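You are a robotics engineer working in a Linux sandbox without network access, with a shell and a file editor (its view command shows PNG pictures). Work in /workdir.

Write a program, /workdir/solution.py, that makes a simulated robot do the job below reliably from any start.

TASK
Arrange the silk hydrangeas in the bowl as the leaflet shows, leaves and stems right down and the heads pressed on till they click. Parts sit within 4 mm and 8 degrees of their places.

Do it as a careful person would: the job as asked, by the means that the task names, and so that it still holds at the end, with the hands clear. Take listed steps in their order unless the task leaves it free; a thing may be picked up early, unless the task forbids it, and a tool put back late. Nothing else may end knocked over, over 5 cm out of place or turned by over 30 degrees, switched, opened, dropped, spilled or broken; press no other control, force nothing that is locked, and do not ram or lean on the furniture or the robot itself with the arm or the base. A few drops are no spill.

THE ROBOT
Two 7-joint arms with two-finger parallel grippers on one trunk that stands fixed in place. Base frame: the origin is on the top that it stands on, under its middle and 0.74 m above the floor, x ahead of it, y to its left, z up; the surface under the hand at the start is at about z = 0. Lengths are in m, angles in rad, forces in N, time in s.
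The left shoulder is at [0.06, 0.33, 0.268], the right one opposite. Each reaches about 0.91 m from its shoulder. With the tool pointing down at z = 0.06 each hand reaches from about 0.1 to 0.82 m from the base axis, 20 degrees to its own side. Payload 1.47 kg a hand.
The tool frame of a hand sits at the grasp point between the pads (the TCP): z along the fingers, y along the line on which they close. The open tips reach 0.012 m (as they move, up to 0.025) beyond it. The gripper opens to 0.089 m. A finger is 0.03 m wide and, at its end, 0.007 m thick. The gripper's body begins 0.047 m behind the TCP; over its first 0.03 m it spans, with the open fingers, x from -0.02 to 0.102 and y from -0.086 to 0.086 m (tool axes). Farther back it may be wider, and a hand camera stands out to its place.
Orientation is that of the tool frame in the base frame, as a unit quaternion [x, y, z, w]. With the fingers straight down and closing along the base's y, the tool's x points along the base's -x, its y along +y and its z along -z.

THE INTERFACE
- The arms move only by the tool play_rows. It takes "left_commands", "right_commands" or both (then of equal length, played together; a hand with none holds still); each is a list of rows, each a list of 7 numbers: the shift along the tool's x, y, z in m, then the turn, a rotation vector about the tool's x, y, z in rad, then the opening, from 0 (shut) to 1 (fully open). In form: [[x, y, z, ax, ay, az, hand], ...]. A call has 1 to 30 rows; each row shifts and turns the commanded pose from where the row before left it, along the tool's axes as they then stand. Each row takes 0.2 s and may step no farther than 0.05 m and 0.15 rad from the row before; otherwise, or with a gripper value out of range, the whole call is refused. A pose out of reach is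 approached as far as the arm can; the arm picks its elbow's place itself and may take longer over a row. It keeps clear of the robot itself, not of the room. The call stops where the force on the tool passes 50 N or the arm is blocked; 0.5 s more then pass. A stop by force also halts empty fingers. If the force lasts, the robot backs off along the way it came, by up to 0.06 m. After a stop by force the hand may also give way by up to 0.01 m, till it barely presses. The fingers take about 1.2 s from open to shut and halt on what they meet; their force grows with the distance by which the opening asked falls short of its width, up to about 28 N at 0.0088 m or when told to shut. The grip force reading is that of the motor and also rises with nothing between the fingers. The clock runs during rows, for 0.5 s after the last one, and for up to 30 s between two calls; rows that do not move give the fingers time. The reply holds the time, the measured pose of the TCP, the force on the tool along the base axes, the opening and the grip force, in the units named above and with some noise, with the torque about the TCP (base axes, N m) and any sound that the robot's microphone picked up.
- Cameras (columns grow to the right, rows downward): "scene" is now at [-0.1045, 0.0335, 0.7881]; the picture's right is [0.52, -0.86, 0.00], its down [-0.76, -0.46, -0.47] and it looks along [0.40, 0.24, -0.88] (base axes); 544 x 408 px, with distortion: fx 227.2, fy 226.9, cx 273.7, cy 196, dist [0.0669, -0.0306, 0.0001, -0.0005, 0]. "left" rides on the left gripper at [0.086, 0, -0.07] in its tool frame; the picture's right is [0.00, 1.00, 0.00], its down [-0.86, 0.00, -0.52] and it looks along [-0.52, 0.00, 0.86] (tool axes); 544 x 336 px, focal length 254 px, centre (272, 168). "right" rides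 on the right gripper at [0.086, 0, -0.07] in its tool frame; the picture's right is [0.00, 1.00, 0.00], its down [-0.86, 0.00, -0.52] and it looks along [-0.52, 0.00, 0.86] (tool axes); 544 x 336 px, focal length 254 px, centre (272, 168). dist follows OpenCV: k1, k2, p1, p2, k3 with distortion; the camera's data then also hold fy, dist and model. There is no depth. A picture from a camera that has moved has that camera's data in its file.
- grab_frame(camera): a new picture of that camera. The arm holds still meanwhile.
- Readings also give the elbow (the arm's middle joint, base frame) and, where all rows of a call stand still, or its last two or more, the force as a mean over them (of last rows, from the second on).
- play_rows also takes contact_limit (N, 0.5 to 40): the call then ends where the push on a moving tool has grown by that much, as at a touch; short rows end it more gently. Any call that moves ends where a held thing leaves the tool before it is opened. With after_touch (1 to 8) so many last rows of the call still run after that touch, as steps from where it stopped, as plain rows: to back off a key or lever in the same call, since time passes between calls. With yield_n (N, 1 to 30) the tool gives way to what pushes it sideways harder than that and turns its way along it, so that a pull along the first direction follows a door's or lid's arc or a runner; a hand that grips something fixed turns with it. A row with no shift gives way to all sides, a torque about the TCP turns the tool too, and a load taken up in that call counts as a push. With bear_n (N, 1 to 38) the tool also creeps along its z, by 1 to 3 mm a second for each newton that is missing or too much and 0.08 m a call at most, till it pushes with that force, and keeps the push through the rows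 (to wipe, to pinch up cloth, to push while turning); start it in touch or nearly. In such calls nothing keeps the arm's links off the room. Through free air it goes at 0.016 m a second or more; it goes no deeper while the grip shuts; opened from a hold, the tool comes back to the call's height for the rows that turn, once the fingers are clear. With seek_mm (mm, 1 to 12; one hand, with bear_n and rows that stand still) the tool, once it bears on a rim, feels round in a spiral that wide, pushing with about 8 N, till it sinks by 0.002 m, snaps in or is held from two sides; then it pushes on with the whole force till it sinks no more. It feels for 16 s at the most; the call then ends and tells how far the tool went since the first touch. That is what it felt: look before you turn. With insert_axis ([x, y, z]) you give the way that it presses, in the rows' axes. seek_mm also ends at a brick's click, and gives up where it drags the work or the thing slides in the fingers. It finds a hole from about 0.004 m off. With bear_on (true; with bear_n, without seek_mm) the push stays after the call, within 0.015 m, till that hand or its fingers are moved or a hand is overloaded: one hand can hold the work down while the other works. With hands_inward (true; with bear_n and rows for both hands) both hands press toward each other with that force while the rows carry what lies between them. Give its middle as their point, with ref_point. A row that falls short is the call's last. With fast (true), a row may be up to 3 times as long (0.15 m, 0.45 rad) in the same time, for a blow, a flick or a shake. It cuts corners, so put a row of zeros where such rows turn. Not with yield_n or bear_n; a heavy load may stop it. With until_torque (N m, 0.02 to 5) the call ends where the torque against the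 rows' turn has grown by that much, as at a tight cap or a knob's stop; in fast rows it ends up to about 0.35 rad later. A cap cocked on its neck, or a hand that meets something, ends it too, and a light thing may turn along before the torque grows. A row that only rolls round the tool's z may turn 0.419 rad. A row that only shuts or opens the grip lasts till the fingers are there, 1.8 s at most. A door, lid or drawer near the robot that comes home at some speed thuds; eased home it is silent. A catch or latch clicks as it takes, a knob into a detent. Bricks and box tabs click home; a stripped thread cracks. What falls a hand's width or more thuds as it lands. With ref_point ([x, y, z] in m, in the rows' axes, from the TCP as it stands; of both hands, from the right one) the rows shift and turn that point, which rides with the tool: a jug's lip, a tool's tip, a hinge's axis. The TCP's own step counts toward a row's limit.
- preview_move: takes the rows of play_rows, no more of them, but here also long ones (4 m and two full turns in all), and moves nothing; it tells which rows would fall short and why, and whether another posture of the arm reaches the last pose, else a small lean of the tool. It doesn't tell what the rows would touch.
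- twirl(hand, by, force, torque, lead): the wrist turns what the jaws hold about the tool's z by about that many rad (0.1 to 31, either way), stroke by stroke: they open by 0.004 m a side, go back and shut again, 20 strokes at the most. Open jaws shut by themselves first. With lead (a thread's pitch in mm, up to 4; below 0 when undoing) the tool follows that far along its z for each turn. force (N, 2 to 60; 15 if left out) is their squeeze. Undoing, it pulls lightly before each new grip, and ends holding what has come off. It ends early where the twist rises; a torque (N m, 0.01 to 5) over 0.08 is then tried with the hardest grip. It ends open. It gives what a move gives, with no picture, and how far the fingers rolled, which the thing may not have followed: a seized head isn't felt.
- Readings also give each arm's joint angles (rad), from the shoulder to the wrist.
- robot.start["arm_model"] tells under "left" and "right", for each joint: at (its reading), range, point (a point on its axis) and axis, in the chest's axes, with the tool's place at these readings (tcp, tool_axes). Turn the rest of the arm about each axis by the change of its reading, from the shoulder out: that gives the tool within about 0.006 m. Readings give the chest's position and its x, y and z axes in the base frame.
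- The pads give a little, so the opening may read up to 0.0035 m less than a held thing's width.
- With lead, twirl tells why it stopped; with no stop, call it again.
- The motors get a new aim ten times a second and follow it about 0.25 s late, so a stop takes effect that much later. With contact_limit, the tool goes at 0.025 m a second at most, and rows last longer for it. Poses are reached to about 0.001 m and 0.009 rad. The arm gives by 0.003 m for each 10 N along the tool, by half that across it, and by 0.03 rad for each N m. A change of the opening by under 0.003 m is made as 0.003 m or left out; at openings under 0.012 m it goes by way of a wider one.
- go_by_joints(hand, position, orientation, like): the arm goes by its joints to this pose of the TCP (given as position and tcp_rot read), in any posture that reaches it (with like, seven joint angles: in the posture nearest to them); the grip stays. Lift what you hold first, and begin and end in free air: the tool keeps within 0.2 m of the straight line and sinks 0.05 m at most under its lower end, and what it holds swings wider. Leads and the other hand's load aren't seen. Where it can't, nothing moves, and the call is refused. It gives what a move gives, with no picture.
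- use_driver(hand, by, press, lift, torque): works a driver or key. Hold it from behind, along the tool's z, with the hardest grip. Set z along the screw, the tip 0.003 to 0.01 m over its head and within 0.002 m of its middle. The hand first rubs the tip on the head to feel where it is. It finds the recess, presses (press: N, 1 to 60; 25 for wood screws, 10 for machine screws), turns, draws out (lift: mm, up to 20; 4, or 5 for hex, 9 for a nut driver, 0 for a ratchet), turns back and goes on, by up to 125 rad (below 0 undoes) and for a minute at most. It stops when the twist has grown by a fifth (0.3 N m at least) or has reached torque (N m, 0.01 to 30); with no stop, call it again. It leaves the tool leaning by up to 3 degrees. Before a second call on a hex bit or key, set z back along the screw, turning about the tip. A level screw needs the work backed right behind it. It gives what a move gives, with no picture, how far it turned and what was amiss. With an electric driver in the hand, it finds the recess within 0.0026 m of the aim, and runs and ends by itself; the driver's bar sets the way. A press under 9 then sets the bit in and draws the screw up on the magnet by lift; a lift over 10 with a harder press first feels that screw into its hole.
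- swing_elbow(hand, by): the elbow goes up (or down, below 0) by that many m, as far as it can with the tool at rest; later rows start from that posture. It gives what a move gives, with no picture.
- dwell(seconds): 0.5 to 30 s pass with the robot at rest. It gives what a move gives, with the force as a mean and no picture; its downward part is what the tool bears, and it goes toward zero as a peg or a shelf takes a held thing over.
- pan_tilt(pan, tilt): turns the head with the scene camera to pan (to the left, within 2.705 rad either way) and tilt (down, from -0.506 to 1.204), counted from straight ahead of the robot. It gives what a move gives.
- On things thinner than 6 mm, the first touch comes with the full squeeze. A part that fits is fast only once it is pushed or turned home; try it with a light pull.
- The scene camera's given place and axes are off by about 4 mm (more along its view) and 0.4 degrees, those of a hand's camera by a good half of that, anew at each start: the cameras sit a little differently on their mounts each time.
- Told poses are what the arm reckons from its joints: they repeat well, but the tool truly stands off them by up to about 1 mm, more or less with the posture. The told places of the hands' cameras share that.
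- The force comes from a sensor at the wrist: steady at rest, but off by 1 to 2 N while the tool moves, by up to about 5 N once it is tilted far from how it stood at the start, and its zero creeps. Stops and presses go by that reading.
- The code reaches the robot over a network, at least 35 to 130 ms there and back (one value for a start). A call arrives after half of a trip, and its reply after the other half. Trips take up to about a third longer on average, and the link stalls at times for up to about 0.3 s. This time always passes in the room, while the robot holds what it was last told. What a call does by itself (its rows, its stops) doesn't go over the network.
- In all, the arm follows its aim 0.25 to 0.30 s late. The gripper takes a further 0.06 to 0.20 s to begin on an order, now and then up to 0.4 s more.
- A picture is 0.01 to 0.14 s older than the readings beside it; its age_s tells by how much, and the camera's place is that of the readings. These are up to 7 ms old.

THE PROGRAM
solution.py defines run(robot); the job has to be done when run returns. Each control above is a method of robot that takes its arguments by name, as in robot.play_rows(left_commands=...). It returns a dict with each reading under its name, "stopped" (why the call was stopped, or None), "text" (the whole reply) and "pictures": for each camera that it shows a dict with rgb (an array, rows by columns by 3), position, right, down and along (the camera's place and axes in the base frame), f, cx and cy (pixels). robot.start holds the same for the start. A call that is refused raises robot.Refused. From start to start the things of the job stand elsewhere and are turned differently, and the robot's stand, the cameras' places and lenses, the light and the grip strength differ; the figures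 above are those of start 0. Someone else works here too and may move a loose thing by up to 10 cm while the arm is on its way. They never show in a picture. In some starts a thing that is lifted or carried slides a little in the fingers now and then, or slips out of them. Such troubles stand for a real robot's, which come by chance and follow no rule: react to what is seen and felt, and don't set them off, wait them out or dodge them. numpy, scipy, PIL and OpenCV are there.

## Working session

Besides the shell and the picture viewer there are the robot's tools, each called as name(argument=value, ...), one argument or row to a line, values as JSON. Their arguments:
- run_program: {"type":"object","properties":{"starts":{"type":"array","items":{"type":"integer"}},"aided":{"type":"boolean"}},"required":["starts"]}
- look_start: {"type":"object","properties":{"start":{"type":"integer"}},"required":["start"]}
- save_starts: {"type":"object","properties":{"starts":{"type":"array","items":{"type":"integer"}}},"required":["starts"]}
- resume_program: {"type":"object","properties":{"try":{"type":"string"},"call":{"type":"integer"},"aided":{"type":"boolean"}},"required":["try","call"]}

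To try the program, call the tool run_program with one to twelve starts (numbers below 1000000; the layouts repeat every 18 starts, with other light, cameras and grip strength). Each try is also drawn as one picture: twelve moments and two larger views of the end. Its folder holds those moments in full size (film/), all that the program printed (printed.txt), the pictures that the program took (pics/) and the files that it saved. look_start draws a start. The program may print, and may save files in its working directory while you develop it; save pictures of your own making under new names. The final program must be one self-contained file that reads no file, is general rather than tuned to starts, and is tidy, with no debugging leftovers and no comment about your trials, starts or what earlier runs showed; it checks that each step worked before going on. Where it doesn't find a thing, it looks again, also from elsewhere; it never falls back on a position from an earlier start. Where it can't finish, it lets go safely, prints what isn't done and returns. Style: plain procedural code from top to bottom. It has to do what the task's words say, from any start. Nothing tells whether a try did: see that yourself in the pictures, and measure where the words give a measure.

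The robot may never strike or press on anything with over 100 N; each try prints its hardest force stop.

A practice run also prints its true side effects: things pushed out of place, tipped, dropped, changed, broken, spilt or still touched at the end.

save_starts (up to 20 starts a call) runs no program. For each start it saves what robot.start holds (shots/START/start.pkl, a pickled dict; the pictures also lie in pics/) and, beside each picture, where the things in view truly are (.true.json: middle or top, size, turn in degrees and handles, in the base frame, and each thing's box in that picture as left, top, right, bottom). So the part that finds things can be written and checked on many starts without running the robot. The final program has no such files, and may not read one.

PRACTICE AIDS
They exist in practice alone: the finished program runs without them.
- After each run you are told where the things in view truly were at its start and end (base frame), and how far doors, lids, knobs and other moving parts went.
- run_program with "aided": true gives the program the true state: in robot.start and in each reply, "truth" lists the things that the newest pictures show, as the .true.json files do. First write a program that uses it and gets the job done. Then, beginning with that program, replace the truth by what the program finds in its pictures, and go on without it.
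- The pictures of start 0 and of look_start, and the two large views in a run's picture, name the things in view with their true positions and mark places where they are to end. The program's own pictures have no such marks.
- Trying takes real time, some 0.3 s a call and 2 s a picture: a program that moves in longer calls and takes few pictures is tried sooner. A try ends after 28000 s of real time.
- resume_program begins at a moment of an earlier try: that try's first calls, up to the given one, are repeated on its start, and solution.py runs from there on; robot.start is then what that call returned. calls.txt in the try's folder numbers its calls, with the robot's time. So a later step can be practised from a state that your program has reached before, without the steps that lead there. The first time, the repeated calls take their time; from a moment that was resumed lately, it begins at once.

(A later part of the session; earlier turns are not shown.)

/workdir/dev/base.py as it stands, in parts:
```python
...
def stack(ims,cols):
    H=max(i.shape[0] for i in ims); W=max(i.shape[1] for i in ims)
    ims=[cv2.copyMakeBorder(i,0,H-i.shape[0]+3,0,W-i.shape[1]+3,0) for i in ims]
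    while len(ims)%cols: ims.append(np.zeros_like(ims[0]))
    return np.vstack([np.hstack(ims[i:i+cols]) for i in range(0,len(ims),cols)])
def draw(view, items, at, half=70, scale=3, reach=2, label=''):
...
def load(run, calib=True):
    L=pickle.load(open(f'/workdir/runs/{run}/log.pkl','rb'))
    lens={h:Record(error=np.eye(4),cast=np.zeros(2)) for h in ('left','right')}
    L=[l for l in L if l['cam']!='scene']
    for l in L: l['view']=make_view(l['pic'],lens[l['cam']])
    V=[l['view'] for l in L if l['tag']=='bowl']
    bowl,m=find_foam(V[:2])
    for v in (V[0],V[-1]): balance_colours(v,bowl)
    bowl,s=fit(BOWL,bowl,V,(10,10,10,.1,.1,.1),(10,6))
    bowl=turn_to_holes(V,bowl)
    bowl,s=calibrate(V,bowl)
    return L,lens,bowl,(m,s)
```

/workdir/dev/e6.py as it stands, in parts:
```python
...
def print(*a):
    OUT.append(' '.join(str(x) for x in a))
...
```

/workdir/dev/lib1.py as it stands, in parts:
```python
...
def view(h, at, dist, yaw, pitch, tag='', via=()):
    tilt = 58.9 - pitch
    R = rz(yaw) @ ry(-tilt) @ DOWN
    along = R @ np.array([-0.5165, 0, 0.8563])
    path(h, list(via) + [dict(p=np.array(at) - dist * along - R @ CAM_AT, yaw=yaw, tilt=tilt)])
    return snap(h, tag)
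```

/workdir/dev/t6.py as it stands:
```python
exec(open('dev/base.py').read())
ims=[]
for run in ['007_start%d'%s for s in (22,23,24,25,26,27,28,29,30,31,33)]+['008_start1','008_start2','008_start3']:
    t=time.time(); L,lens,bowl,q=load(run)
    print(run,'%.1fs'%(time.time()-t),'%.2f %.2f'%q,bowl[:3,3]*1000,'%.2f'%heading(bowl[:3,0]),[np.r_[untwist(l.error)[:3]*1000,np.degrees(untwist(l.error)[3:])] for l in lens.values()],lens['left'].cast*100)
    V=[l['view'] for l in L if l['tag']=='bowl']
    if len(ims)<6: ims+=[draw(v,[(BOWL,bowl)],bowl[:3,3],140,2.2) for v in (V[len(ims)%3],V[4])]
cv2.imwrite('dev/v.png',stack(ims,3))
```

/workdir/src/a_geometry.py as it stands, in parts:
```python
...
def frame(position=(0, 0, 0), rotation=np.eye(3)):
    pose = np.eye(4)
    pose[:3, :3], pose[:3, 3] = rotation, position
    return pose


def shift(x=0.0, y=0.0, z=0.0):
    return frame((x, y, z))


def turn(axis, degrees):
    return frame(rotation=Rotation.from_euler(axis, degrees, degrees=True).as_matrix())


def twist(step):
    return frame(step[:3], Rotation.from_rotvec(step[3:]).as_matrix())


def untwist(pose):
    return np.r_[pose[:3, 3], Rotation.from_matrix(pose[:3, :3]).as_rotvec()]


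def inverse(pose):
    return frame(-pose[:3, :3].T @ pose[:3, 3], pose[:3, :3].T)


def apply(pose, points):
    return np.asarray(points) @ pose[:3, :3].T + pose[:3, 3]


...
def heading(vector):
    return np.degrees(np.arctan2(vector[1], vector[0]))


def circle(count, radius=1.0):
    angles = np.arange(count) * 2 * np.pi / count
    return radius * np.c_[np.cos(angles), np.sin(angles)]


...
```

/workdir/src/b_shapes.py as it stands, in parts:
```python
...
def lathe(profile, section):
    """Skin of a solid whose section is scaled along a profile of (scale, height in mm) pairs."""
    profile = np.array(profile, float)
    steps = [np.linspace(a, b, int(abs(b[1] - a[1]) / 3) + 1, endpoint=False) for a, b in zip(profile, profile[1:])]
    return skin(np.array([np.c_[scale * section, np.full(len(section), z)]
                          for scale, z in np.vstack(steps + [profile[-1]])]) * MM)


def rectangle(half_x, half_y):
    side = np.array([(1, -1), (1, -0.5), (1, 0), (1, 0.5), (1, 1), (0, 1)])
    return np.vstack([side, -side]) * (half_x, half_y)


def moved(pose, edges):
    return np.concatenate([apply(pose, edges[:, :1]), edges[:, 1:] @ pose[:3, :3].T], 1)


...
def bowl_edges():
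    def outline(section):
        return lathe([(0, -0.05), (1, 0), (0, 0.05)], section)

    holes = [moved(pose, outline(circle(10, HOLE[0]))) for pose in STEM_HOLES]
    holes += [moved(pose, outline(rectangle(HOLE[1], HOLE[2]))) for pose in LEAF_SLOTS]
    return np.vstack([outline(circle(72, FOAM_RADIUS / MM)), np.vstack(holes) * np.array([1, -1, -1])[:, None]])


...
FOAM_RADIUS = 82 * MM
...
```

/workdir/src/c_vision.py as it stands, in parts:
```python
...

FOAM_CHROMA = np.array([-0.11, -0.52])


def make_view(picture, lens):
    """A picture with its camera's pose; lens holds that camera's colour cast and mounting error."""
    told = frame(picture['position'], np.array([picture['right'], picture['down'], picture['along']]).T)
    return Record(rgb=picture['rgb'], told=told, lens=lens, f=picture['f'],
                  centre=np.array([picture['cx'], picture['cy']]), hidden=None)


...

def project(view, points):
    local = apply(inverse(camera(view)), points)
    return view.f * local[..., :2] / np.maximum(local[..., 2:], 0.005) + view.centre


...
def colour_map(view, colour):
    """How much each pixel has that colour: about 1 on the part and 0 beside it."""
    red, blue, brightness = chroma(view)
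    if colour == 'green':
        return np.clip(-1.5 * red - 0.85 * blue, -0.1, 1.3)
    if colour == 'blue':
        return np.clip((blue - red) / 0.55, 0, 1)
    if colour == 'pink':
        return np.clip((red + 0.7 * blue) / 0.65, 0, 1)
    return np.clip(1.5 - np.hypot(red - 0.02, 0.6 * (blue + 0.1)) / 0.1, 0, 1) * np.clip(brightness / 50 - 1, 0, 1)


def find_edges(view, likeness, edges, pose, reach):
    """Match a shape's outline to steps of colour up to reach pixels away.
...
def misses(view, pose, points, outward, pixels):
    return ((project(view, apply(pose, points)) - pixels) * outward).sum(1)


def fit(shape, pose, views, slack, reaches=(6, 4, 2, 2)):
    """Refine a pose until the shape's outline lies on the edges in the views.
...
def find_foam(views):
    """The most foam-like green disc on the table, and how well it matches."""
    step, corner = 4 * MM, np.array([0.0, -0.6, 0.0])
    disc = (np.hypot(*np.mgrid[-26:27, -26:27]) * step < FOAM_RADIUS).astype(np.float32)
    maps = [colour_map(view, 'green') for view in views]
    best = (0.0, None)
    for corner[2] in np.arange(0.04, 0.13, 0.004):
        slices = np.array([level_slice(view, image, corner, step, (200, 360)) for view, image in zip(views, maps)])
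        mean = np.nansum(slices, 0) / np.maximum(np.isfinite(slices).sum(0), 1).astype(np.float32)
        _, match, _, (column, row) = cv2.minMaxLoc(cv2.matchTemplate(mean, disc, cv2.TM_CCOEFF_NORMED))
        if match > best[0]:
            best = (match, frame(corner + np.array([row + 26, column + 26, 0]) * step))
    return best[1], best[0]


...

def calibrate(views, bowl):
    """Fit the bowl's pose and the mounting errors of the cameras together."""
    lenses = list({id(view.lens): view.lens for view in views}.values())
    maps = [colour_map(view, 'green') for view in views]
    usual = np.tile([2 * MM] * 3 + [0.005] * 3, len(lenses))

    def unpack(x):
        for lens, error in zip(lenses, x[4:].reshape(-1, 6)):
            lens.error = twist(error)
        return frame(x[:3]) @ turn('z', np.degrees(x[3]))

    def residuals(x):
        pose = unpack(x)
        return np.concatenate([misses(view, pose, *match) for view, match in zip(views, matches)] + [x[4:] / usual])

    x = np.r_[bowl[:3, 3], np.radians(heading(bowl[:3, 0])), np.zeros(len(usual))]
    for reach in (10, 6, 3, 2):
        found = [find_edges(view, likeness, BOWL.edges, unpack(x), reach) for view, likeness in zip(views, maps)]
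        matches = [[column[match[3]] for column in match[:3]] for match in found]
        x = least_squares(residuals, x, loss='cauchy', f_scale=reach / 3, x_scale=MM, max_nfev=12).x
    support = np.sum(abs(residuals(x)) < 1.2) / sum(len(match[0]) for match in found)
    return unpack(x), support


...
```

View /workdir/dev/v.png

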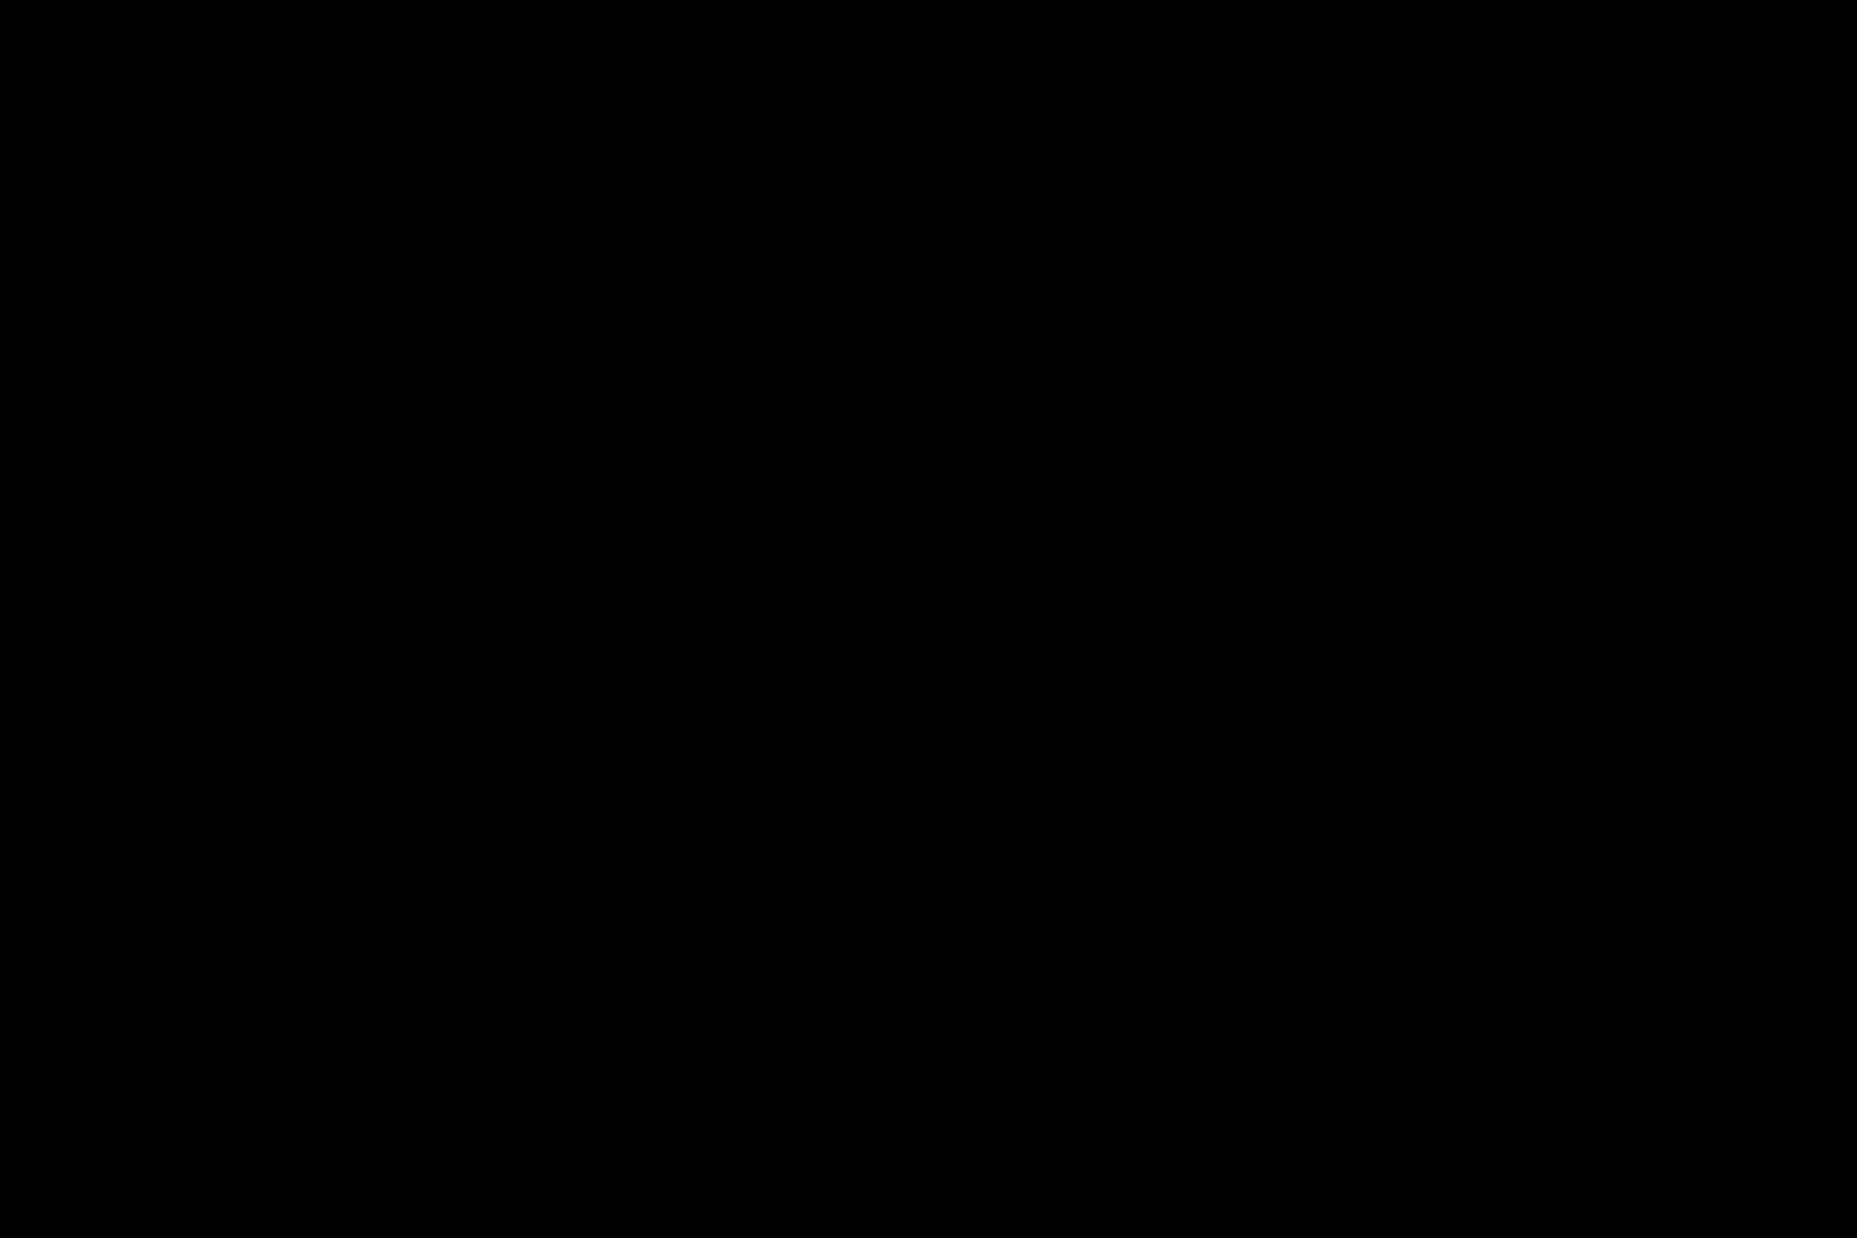

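```bash
cd /workdir; python3 - <<'EOF'
s=open('src/c_vision.py').read()
s=s.replace("""        _, match, _, (column, row) = cv2.minMaxLoc(cv2.matchTemplate(mean, disc, cv2.TM_CCOEFF_NORMED))
""","""        _, match, _, (column, row) = cv2.minMaxLoc(cv2.matchTemplate(mean + grain, disc, cv2.TM_CCOEFF_NORMED))
""").replace("""    best = (0.0, None)
""","""    grain = (np.indices((200, 360)).sum(0) % 2 * 0.1).astype(np.float32)  # keeps blank areas from matching
    best = (0.0, None)
""")
open('src/c_vision.py','w').write(s)
EOF
python3 dev/t6.py
```

```text
007_start22 0.2s 0.89 0.88 [296.7 288.5  77.8] -1.54 [array([ 2.1, -0.5,  0.8,  0. , -0.9,  1.5]), array([ 1.2,  0.4,  0.6, -0.3, -0.7,  1.3])] [ 0.9 -5.9]
007_start23 0.2s 0.88 0.80 [297.9 287.6  73. ] -1.52 [array([ 3.6,  1.4,  2.8, -0.1, -0.8,  1.2]), array([ 2.9, -1. ,  0.6, -0.2, -0.6,  1.3])] [ 1.6 -1.6]
007_start24 0.2s 0.90 0.86 [296.6 287.4  71.5] 0.13 [array([-0.2, -1.6,  6.5, -0.5,  0.1, -0.1]), array([ 0.6, -3.3,  8. , -0.3, -0.2, -0.1])] [-2. -2.]
007_start25 0.2s 0.89 0.83 [297.2 286.8  76. ] -0.77 [array([ 2.1,  0.2,  3.2, -0.5, -0.5,  0.6]), array([ 1.9,  0.7, -0.8,  0.1, -0.7,  0.7])] [ 0.4 -2.8]
007_start26 0.2s 0.90 0.80 [297.1 287.3  73.3] 0.02 [array([ 0.8, -2.3,  2.6, -0.5,  0. , -0.3]), array([-0.1, -1.7, -0.6, -0.2,  0.1, -0.2])] [-1.3 -0.2]
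007_start27 0.2s 0.89 0.91 [296.6 288.   70.3] 1.56 [array([-1.9, -1.4,  1.9, -0.5,  0.8, -1.4]), array([-2.8, -3.2,  9.1, -0.5,  1.1, -1.5])] [-5.5  3.6]
007_start28 0.2s 0.89 0.91 [296.  288.7  72. ] 2.22 [array([-5.5, -1. ,  3. , -0.5,  1.2, -1.9]), array([-1.4, -1.7, -0.5, -0.5,  1.3, -2.1])] [ 9.9 -8.4]
007_start29 0.2s 0.90 0.87 [297.4 288.2  74.2] -0.36 [array([ 2.2,  0.2, -3.5, -0.2, -0. ,  0. ]), array([ 1. , -2.1,  0.2, -0.3,  0.3,  0.4])] [-2.  -1.7]
007_start30 0.2s 0.90 0.89 [296.2 288.9  70. ] 2.19 [array([-6.1, -6. ,  0.3, -0.5,  1.1, -2. ]), array([-3.6, -4.6,  7.7, -0.7,  1.2, -2.1])] [ 1.7 -2.6]
007_start31 0.2s 0.89 0.86 [298.1 287.9  73. ] -0.27 [array([-1. , -0.8,  4. , -0.3, -0.2, -0. ]), array([ 0.8,  0. ,  2.8, -0.4,  0. ,  0.1])] [ 5.8 -1. ]
007_start33 0.2s 0.89 0.90 [296.7 288.1  77.6] -0.39 [array([-1.2,  3.4, -1.7, -0.2, -0.3,  0.3]), array([ 3.5,  0.4,  2. , -0.3, -0. ,  0.6])] [ 4.3 -8.3]
008_start1 0.2s 0.91 0.77 [296.8 288.3  73.1] 0.53 [array([-1.8,  0.6, -0.2, -0.2, -0.2, -0.2]), array([-0.3,  1. ,  5.1, -0.1, -0.1, -0.7])] [-6.   1.5]
008_start2 0.2s 0.91 0.75 [297.4 288.4  76.9] -0.01 [array([ 1.5,  2.7, -2.2, -0.1, -0.2, -0. ]), array([-0.7,  1.5, -1.6, -0.1, -0. ,  0.1])] [ 1.3 -9. ]
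008_start3 0.2s 0.89 0.84 [297.5 287.7  76.9] -3.69 [array([ 4.7,  3. ,  0.4, -0.2, -1.8,  3.4]), array([ 7.5, -0.5,  4.2, -0.4, -1.9,  2.8])] [ 1.1 -5.8]
```

View /workdir/dev/v.png

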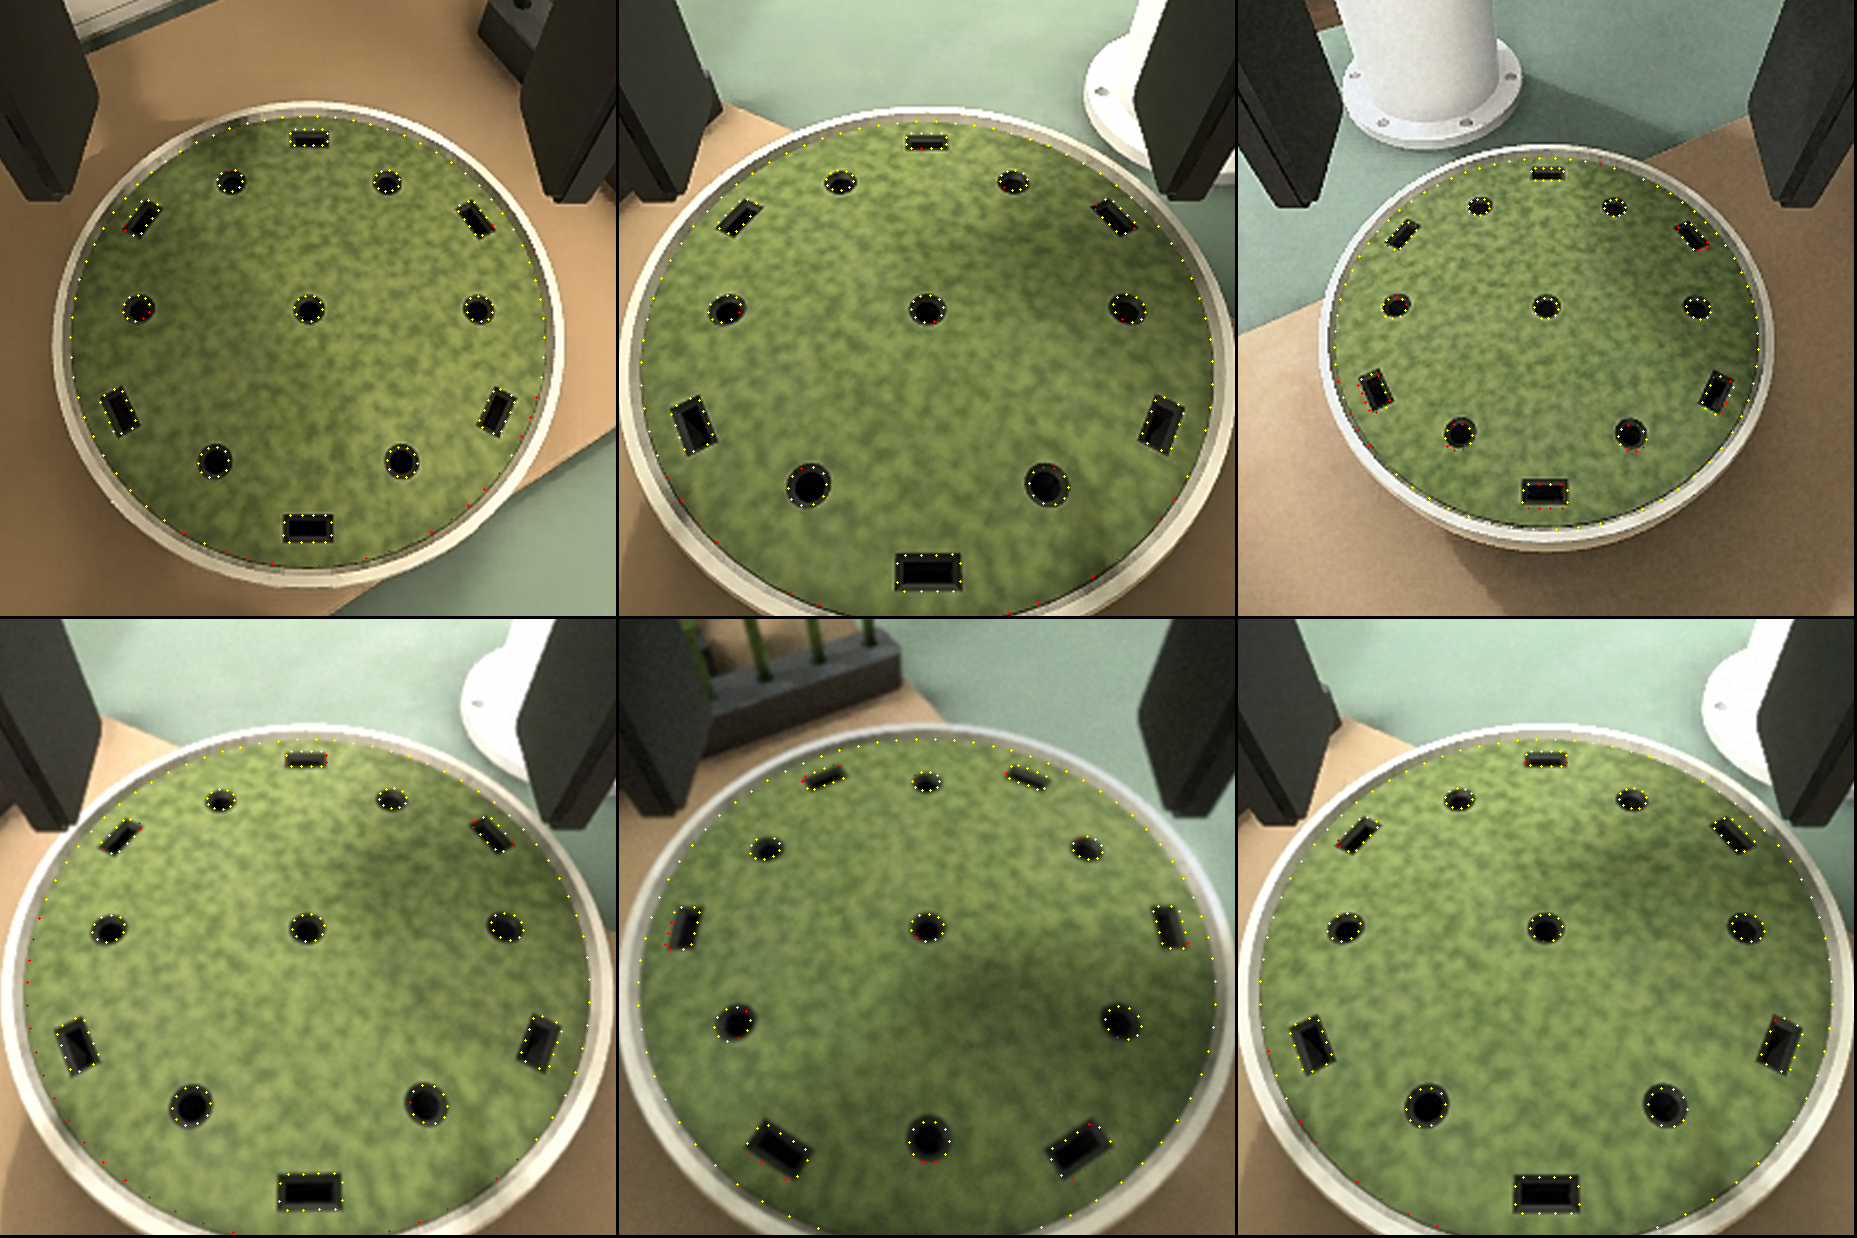

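```bash
cd /workdir; cat > dev/t7.py <<'EOF'
exec(open('dev/base.py').read())
ims=[]
for s in (0,1,2,3,4,5):
    d=pickle.load(open(f'shots/{s}/start.pkl','rb'))
    for h in ('left','right'):
        v=make_view(d['pictures'][h],Record(error=np.eye(4),cast=np.zeros(2)))
        tool=frame(d[h+'_position'],Rotation.from_quat(d[h+'_tcp_rot']).as_matrix())
        m=inverse(tool)@v.told
        if h=='left': print(m[:3,3]*1000, m[:3,2]*1000, v.f, v.centre, d[h+'_opening'])
L,lens,bowl,q=load('007_start22')
for l in [l for l in L if l['tag']=='bowl'][:3]:
    v=l['view']; v.lens=Record(error=np.eye(4),cast=np.zeros(2)); tool=v.told@inverse(m)
    for sg in (1,-1):
        c=project(v,apply(tool,[0,sg*0.046,-0.002])); half=50; scale=6
        M=np.array([[-scale,0,scale*(c[0]+half)],[0,-scale,scale*(c[1]+half)]],float)
        im=cv2.warpAffine(v.rgb[...,::-1].copy(),M,(int(2*half*scale),)*2,flags=cv2.INTER_CUBIC)
        im=((im/255.)**0.55*255).astype(np.uint8)
        P=np.array([(x,sg*y,z) for x in (-15,15) for y in (44.4,51.4) for z in (12,-24)])*MM
        U=project(v,apply(tool,P))@M[:,:2].T+M[:,2]
        for i in range(8):
            for b in (1,2,4):
                if not i&b: cv2.line(im,tuple(U[i].round().astype(int)),tuple(U[i|b].round().astype(int)),(0,255,255),1)
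        ims.append(im)
cv2.imwrite('dev/v.png',stack(ims,3))
EOF
python3 dev/t7.py
```

```text
[ 85.6  -0.6 -70. ] [-516.5   -1.6  856.4] 253.9 [272. 168.] 0.0888
[ 86.1   0.7 -69.8] [-517.4    1.1  855.8] 253.9 [272. 168.] 0.0888
[ 85.3   0.9 -69.7] [-517.5    1.5  855.7] 253.9 [272. 168.] 0.0888
[ 85.6   1.1 -69.8] [-517.1   -1.3  856. ] 253.9 [272. 168.] 0.0889
[ 84.8   0.3 -69.4] [-517.4    1.1  855.7] 253.9 [272. 168.] 0.0888
[ 85.1   1.1 -69.5] [-516.2   -0.3  856.4] 253.9 [272. 168.] 0.0888
```

View /workdir/dev/v.png

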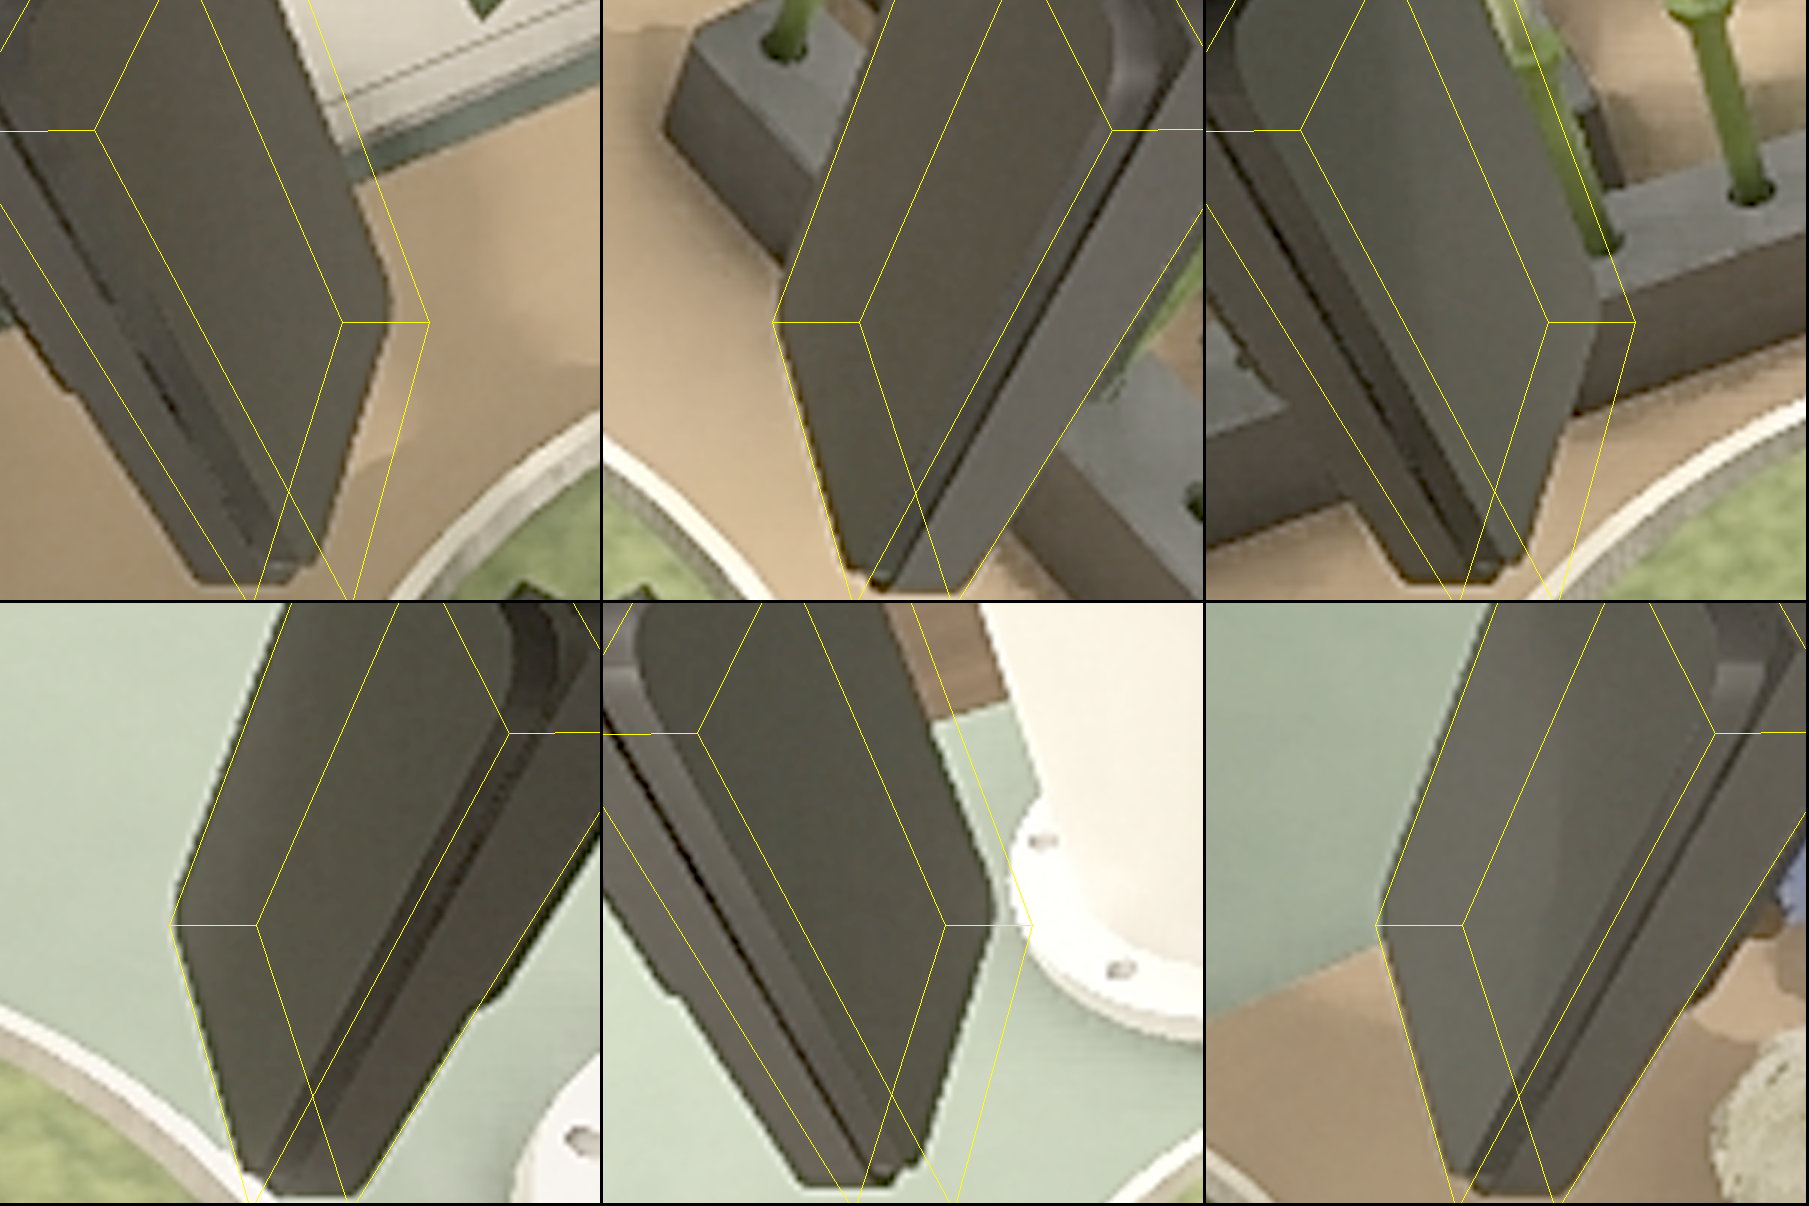

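```bash
cd /workdir; cat > dev/t7.py <<'EOF'
exec(open('dev/base.py').read())
np.set_printoptions(precision=2)
for s in (1,2,3):
    L=pickle.load(open(f'runs/008_start{s}/log.pkl','rb'))
    d=pickle.load(open(f'shots/{s}/start.pkl','rb'))
    for h in ('left','right'):
        M=[]
        for l in [dict(pic=d['pictures'][h],read=d,cam=h,tag='start')]+L:
            if l['cam']!=h or l['tag'] not in ('start','leaf held','leaf over','stem over','head over'): continue
            v=make_view(l['pic'],None); r=l['read']
            m=inverse(frame(r[h+'_position'],Rotation.from_quat(r[h+'_tcp_rot']).as_matrix()))@v.told
            M.append(m[:3,3]*1000)
        print(s,h,*M)
print(l['pic'].keys()); print(open('runs/008_start3/pics/141_left.json').read()[:600])
EOF
python3 dev/t7.py
```

```text
1 left [ 86.1    0.73 -69.8 ] [ 85.64  -0.5  -69.73] [ 86.2   -0.44 -69.9 ] [ 86.09   0.52 -69.83] [ 86.53   0.21 -69.64] [ 86.15  -0.63 -69.91] [ 85.4   -0.38 -69.71]
1 right [ 85.8   -0.37 -70.2 ] [ 85.49   0.24 -70.21] [ 85.49   0.14 -70.21] [ 85.49   0.14 -70.21] [ 85.49   0.08 -70.07] [ 85.76   0.08 -70.34] [ 85.56   0.38 -70.12]
2 left [ 85.3   0.9 -69.7] [ 85.97  -1.12 -69.67] [ 86.6    0.7  -69.44] [ 85.58   1.22 -69.59] [ 85.8    0.99 -69.6 ] [ 86.78  -0.66 -69.35] [ 85.53  -1.29 -69.47]
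2 right [ 85.8    0.47 -70.4 ] [ 85.66   0.13 -70.11] [ 85.61   0.13 -70.02] [ 85.66   0.13 -70.11] [ 85.66   0.13 -70.11] [ 85.33   0.03 -69.94] [ 85.62   0.28 -70.33]
3 left [ 85.6    1.14 -69.8 ] [ 85.9   -1.34 -69.8 ] [ 86.9    0.36 -69.42] [ 85.73   1.1  -69.32] [ 85.89   1.08 -70.02] [ 86.78  -0.28 -69.75] [ 85.38  -1.12 -69.48]
3 right [ 85.9    0.26 -70.5 ] [ 85.2    0.61 -70.23] [ 85.2    0.61 -70.23] [ 85.2    0.61 -70.23] [ 85.25   0.61 -70.31] [ 85.26   0.2  -70.28] [ 85.41   0.4  -70.15]
dict_keys(['position', 'right', 'down', 'along', 'f', 'cx', 'cy', 'age_s', 'rgb'])
{"position": [0.3411, 0.1942, 0.2747], "right": [-0.5009, -0.8655, 0.0006], "down": [-0.741, 0.4292, 0.5165], "along": [-0.4472, 0.2583, -0.8564], "f": 253.9, "cx": 272.0, "cy": 168.0, "age_s": 0.039}
```

```bash
cd /workdir; cat > dev/t7.py <<'EOF'
exec(open('dev/base.py').read())
np.set_printoptions(precision=2)
MOUNT=frame((0.0858,0,-0.07),np.array([(0,1,0),(-0.8561,0,-0.5168),(-0.5168,0,0.8561)]).T)
A=[]
for s in (22,23,24,25,26,27,28,29,30,31,33):
    L=pickle.load(open(f'runs/007_start{s}/log.pkl','rb')); E=[]
    for l in L:
        if l['tag'] in ('leaf over','head over'):
            v=make_view(l['pic'],None); r=l['read']
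            t1=frame(r['left_position'],Rotation.from_quat(r['left_tcp_rot']).as_matrix()); t2=v.told@inverse(MOUNT)
            T=[t for t in l['truth'] if l['tag'][:4] in t['name']]
            c=min(T,key=lambda t:np.linalg.norm(t['centre']-t1[:3,3]))['centre']
            e=[apply(inverse(t),c)[1]*1000 for t in (t1,t2)]
            if abs(e[0])<3: E.append(e+list((t2-t1)[:3,3]*1000))
    E=np.array(E); print(s,len(E),np.sqrt((E[:,:2]**2).mean(0)),E[:,2:].mean(0),E[:,2:].std(0)); A.append(E)
A=np.vstack(A); print(np.sqrt((A[:,:2]**2).mean(0)))
EOF
python3 dev/t7.py
```

```text
22 11 [0.27 0.8 ] [ 0.34  0.87 -0.23] [0.21 0.22 0.21]
23 11 [0.89 0.89] [ 0.69  0.38 -0.29] [0.31 0.35 0.2 ]
24 9 [0.54 0.93] [-0.38 -0.75 -0.28] [0.18 0.2  0.31]
25 11 [0.41 0.85] [-0.   -0.89 -0.4 ] [0.18 0.25 0.21]
26 7 [0.3  0.96] [ 0.46 -0.68 -0.12] [0.09 0.2  0.17]
27 11 [0.39 0.67] [-1.07 -0.21 -0.45] [0.21 0.17 0.23]
28 8 [0.84 0.78] [-0.96  0.51 -0.23] [0.18 0.18 0.2 ]
29 11 [0.4  0.73] [ 0.73 -0.4  -0.32] [0.21 0.19 0.17]
30 8 [0.48 0.89] [-0.82  0.36 -0.45] [0.22 0.35 0.38]
31 8 [0.28 0.88] [ 0.9  -0.4  -0.56] [0.25 0.14 0.18]
33 8 [0.53 0.45] [-0.13  0.73 -0.14] [0.32 0.2  0.25]
[0.53 0.81]
```

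```bash
cd /workdir; python3 - <<'EOF'
s=open('src/c_vision.py').read()
a=s.index('def make_view'); b=s.index('def project')
s=s[:a]+'''def make_view(reply, hand, lens):
    """A hand camera's picture with the pose of its tool; lens holds what is learnt about that camera."""
    picture = reply['pictures'][hand]
    axes = np.array([picture['right'], picture['down'], picture['along']]).T
    return Record(rgb=picture['rgb'], f=picture['f'], centre=np.array([picture['cx'], picture['cy']]), lens=lens,
                  tool=frame(reply[hand + '_position'], axes @ MOUNT[:3, :3].T), opening=reply[hand + '_opening'])


def camera(view):
    return view.lens.offset @ view.tool @ view.lens.mount


'''+s[b:]
s=s.replace('''FOAM_CHROMA = np.array([-0.11, -0.52])
''','''FOAM_CHROMA = np.array([-0.11, -0.52])
MOUNT = frame((0.0858, 0, -0.07)) @ turn('y', -31.12) @ turn('z', 90)
''')
s=s.replace('''    if colour == 'blue':''','''    if colour == 'dark':
        return np.clip(1.5 - brightness / 70, 0, 1)
    if colour == 'blue':''')
a=s.index('def calibrate')
s=s[:a]+'''def calibrate(views, bowl):
    """Fit the bowl's pose and the cameras' mounts together, to the holes and to each hand's own fingers."""
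    lenses = list({id(view.lens): view.lens for view in views}.values())
    usual = np.tile([2 * MM] * 3 + [0.004] * 3 + [0.4 * MM] * 3, len(lenses))
    sightings = [(view, shape, colour_map(view, shape.colour)) for view in views for shape in (BOWL, FINGERS)]

    def unpack(x):
        for lens, error in zip(lenses, x[4:].reshape(-1, 9)):
            lens.mount, lens.offset = MOUNT @ twist(error[:6]), frame(error[6:])
        bowl = frame(x[:3]) @ turn('z', np.degrees(x[3]))
        return [bowl if shape is BOWL else view.lens.offset @ view.tool for view, shape, _ in sightings]

    def residuals(x):
        errors = np.concatenate([misses(view, pose, *match) for (view, _, _), pose, match in zip(sightings, unpack(x), matches)])
        return np.r_[errors / (1 + (3 * errors / reach) ** 2) ** 0.35 * 0.5, x[4:] / usual]

    x = np.r_[bowl[:3, 3], np.radians(heading(bowl[:3, 0])), np.zeros(len(usual))]
    for reach in (10, 6, 3, 2):
        found = [find_edges(view, likeness, shape.edges, pose, reach) for (view, shape, likeness), pose in zip(sightings, unpack(x))]
        matches = [[column[match[3]] for column in match[:3]] for match in found]
        x = least_squares(residuals, x, x_scale=MM, max_nfev=12).x
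    return unpack(x)[0], np.sum(abs(residuals(x)) < 0.4) / (1 + sum(len(match[0]) for match in found))
'''
open('src/c_vision.py','w').write(s)
s=open('src/b_shapes.py').read()
s=s.replace('''    return np.vstack([outline(circle(72, FOAM_RADIUS / MM)), np.vstack(holes) * np.array([1, -1, -1])[:, None]])
''','''    return np.vstack(holes) * np.array([1, -1, -1])[:, None]


def finger_edges():
    """The straight edges of the fully open fingers."""
    pad = lathe([(0, -14), (1, -14), (1, FING[0]), (0, FING[0])], rectangle(FING[1], FING[2]))
    pad = pad[(pad[:, 0, 2] > -10 * MM) & (np.hypot(abs(pad[:, 0, 0]) - FING[1] * MM, pad[:, 0, 2] - FING[0] * MM) > 3 * MM)]
    pad = pad[(pad[:, 0, 0] < 14 * MM) | (pad[:, 0, 2] > 0)]
    return np.vstack([moved(shift(y=side * FING[3] * MM), pad) for side in (-1, 1)])
''')
s+='''FING = np.array([12, 15, 3.5, 47.9])
BOWL = Record(colour='green', edges=bowl_edges())
FINGERS = Record(colour='dark', edges=finger_edges())
'''
open('src/b_shapes.py','w').write(s)
s=open('dev/base.py').read()
s=s.replace("Record(error=np.eye(4),cast=np.zeros(2))","Record(mount=MOUNT,offset=np.eye(4),cast=np.zeros(2))").replace("make_view(l['pic'],lens[l['cam']])","make_view(dict(l['read'],pictures={l['cam']:l['pic']}),l['cam'],lens[l['cam']])")
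s=s.replace("    bowl,s=fit(BOWL,bowl,V,(10,10,10,.1,.1,.1),(10,6))\n","")
open('dev/base.py','w').write(s)
EOF
cat > dev/t6.py <<'EOF'
exec(open('dev/base.py').read())
print(MOUNT[:3,:3].T*1000)
ims=[]; M=[]
for run in ['007_start%d'%s for s in (22,23,24,25,26,27,28,29,30,31,33)]+['008_start1','008_start2','008_start3']:
    t=time.time(); L,lens,bowl,q=load(run)
    E=[np.r_[untwist(inverse(MOUNT)@l.mount)[:3]*1000,np.degrees(untwist(inverse(MOUNT)@l.mount)[3:])] for l in lens.values()]; M+=E
    print(run,'%.1fs'%(time.time()-t),'%.2f %.2f'%q,bowl[:3,3]*1000,'%.2f'%heading(bowl[:3,0]),*E,(lens['right'].offset-lens['left'].offset)[:3,3]*1000)
    V=[l['view'] for l in L if l['tag']=='bowl']
    if len(ims)<4: ims+=[draw(v,[(BOWL,bowl),(FINGERS,v.lens.offset@v.tool)],apply(camera(v),(0,0,1)),160,2.8) for v in (V[len(ims)%3],V[4])]
np.set_printoptions(precision=2); print(np.mean(M,0),np.std(M,0))
cv2.imwrite('dev/v.png',stack([i[:750] for i in ims],2))
EOF
python3 dev/t6.py
```

```text
[[   0.  1000.     0. ]
 [-856.1    0.  -516.8]
 [-516.8    0.   856.1]]
007_start22 0.3s 0.88 0.97 [296.7 288.1  74.4] -0.03 [-0.7 -2.1  2.9  0.1  0.   0.1] [-1.1  0.1  2.3  0.  -0.1 -0.1] [-0.1  0.1  0. ]
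007_start23 0.3s 0.89 0.93 [297.2 287.5  73.5] -0.11 [0.5 2.2 1.5 0.1 0.1 0.1] [-0.6  0.2 -1.4 -0.   0.2  0.1] [ 0.7 -0.5  0.1]
007_start24 0.4s 0.90 0.89 [296.9 287.9  74.8] 0.02 [-0.   1.7  2.8 -0.1  0.1  0. ] [ 0.2 -0.8  3.2  0.1 -0.1 -0. ] [ 0.4 -0.3 -0.1]
007_start25 0.3s 0.90 0.94 [296.7 287.8  73.7] 0.01 [ 0.2  0.3  4.5 -0.1  0.1  0. ] [-0.4 -0.3  0.2  0.2 -0.1 -0. ] [ 1.   0.3 -0. ]
007_start26 0.4s 0.90 0.88 [296.8 287.9  72.8] -0.20 [ 0.9 -0.8  1.9  0.   0.1 -0. ] [-0.2 -1.  -2.8  0.1  0.  -0. ] [-0.  -0.1  0.2]
007_start27 0.3s 0.89 0.95 [297.3 288.1  73.6] -0.13 [ 0.4  1.8 -1.7 -0.   0.1  0.1] [0.4 0.8 4.5 0.1 0.1 0. ] [ 0.1 -0.2 -0.1]
007_start28 0.3s 0.89 0.97 [296.7 288.1  73.3] -0.04 [-1.7  1.3  0.6 -0.   0.   0.1] [ 2.7  0.8 -3.   0.   0.  -0.2] [-0.3 -0.7 -0.1]
007_start29 0.3s 0.90 0.94 [296.7 288.5  73.5] -0.17 [ 2.   0.2 -3.7 -0.   0.1 -0.1] [ 0.9 -1.3 -0.9  0.   0.2  0.1] [-0.1  0.1 -0. ]
007_start30 0.4s 0.89 0.93 [297.2 288.5  73.8] -0.21 [-2.4 -2.2 -3.8  0.1 -0.   0. ] [ 1.  -0.3  2.7  0.1  0.   0. ] [-0.6 -0.5 -0.2]
007_start31 0.3s 0.89 0.93 [297.1 288.3  73.5] -0.14 [-1.4  0.4  2.9  0.  -0.1 -0.1] [ 0.2  1.4  1.   0.   0.1 -0. ] [-0.3  0.   0. ]
007_start33 0.3s 0.89 0.96 [296.8 288.1  74. ] 0.04 [-2.9  2.   0.7 -0.   0.1  0.1] [ 2.5 -0.   4.3  0.   0.1  0.1] [ 0.5 -0.2 -0. ]
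008_start1 0.3s 0.91 0.85 [297.  288.   73.4] 0.23 [-2.1  1.4 -1.3  0.  -0.1  0.1] [-0.5  2.1  2.5  0.  -0.  -0.1] [-0.3 -0.1  0. ]
008_start2 0.4s 0.91 0.84 [296.8 288.3  73.8] 0.12 [ 0.8  1.3  0.1  0.1  0.  -0.1] [-1.3 -0.  -0.9  0.1 -0.   0. ] [ 0.1 -0.3 -0. ]
008_start3 0.4s 0.89 0.94 [297.4 287.7  74.5] -0.16 [-1.6  1.7  1.6 -0.   0.1  0.3] [ 0.9  0.2  3.6  0.1 -0.2 -0.2] [ 0.4  0.6 -0.1]
[-0.12  0.39  0.87  0.04  0.03  0.01] [1.37 1.2  2.44 0.06 0.09 0.1 ]
```

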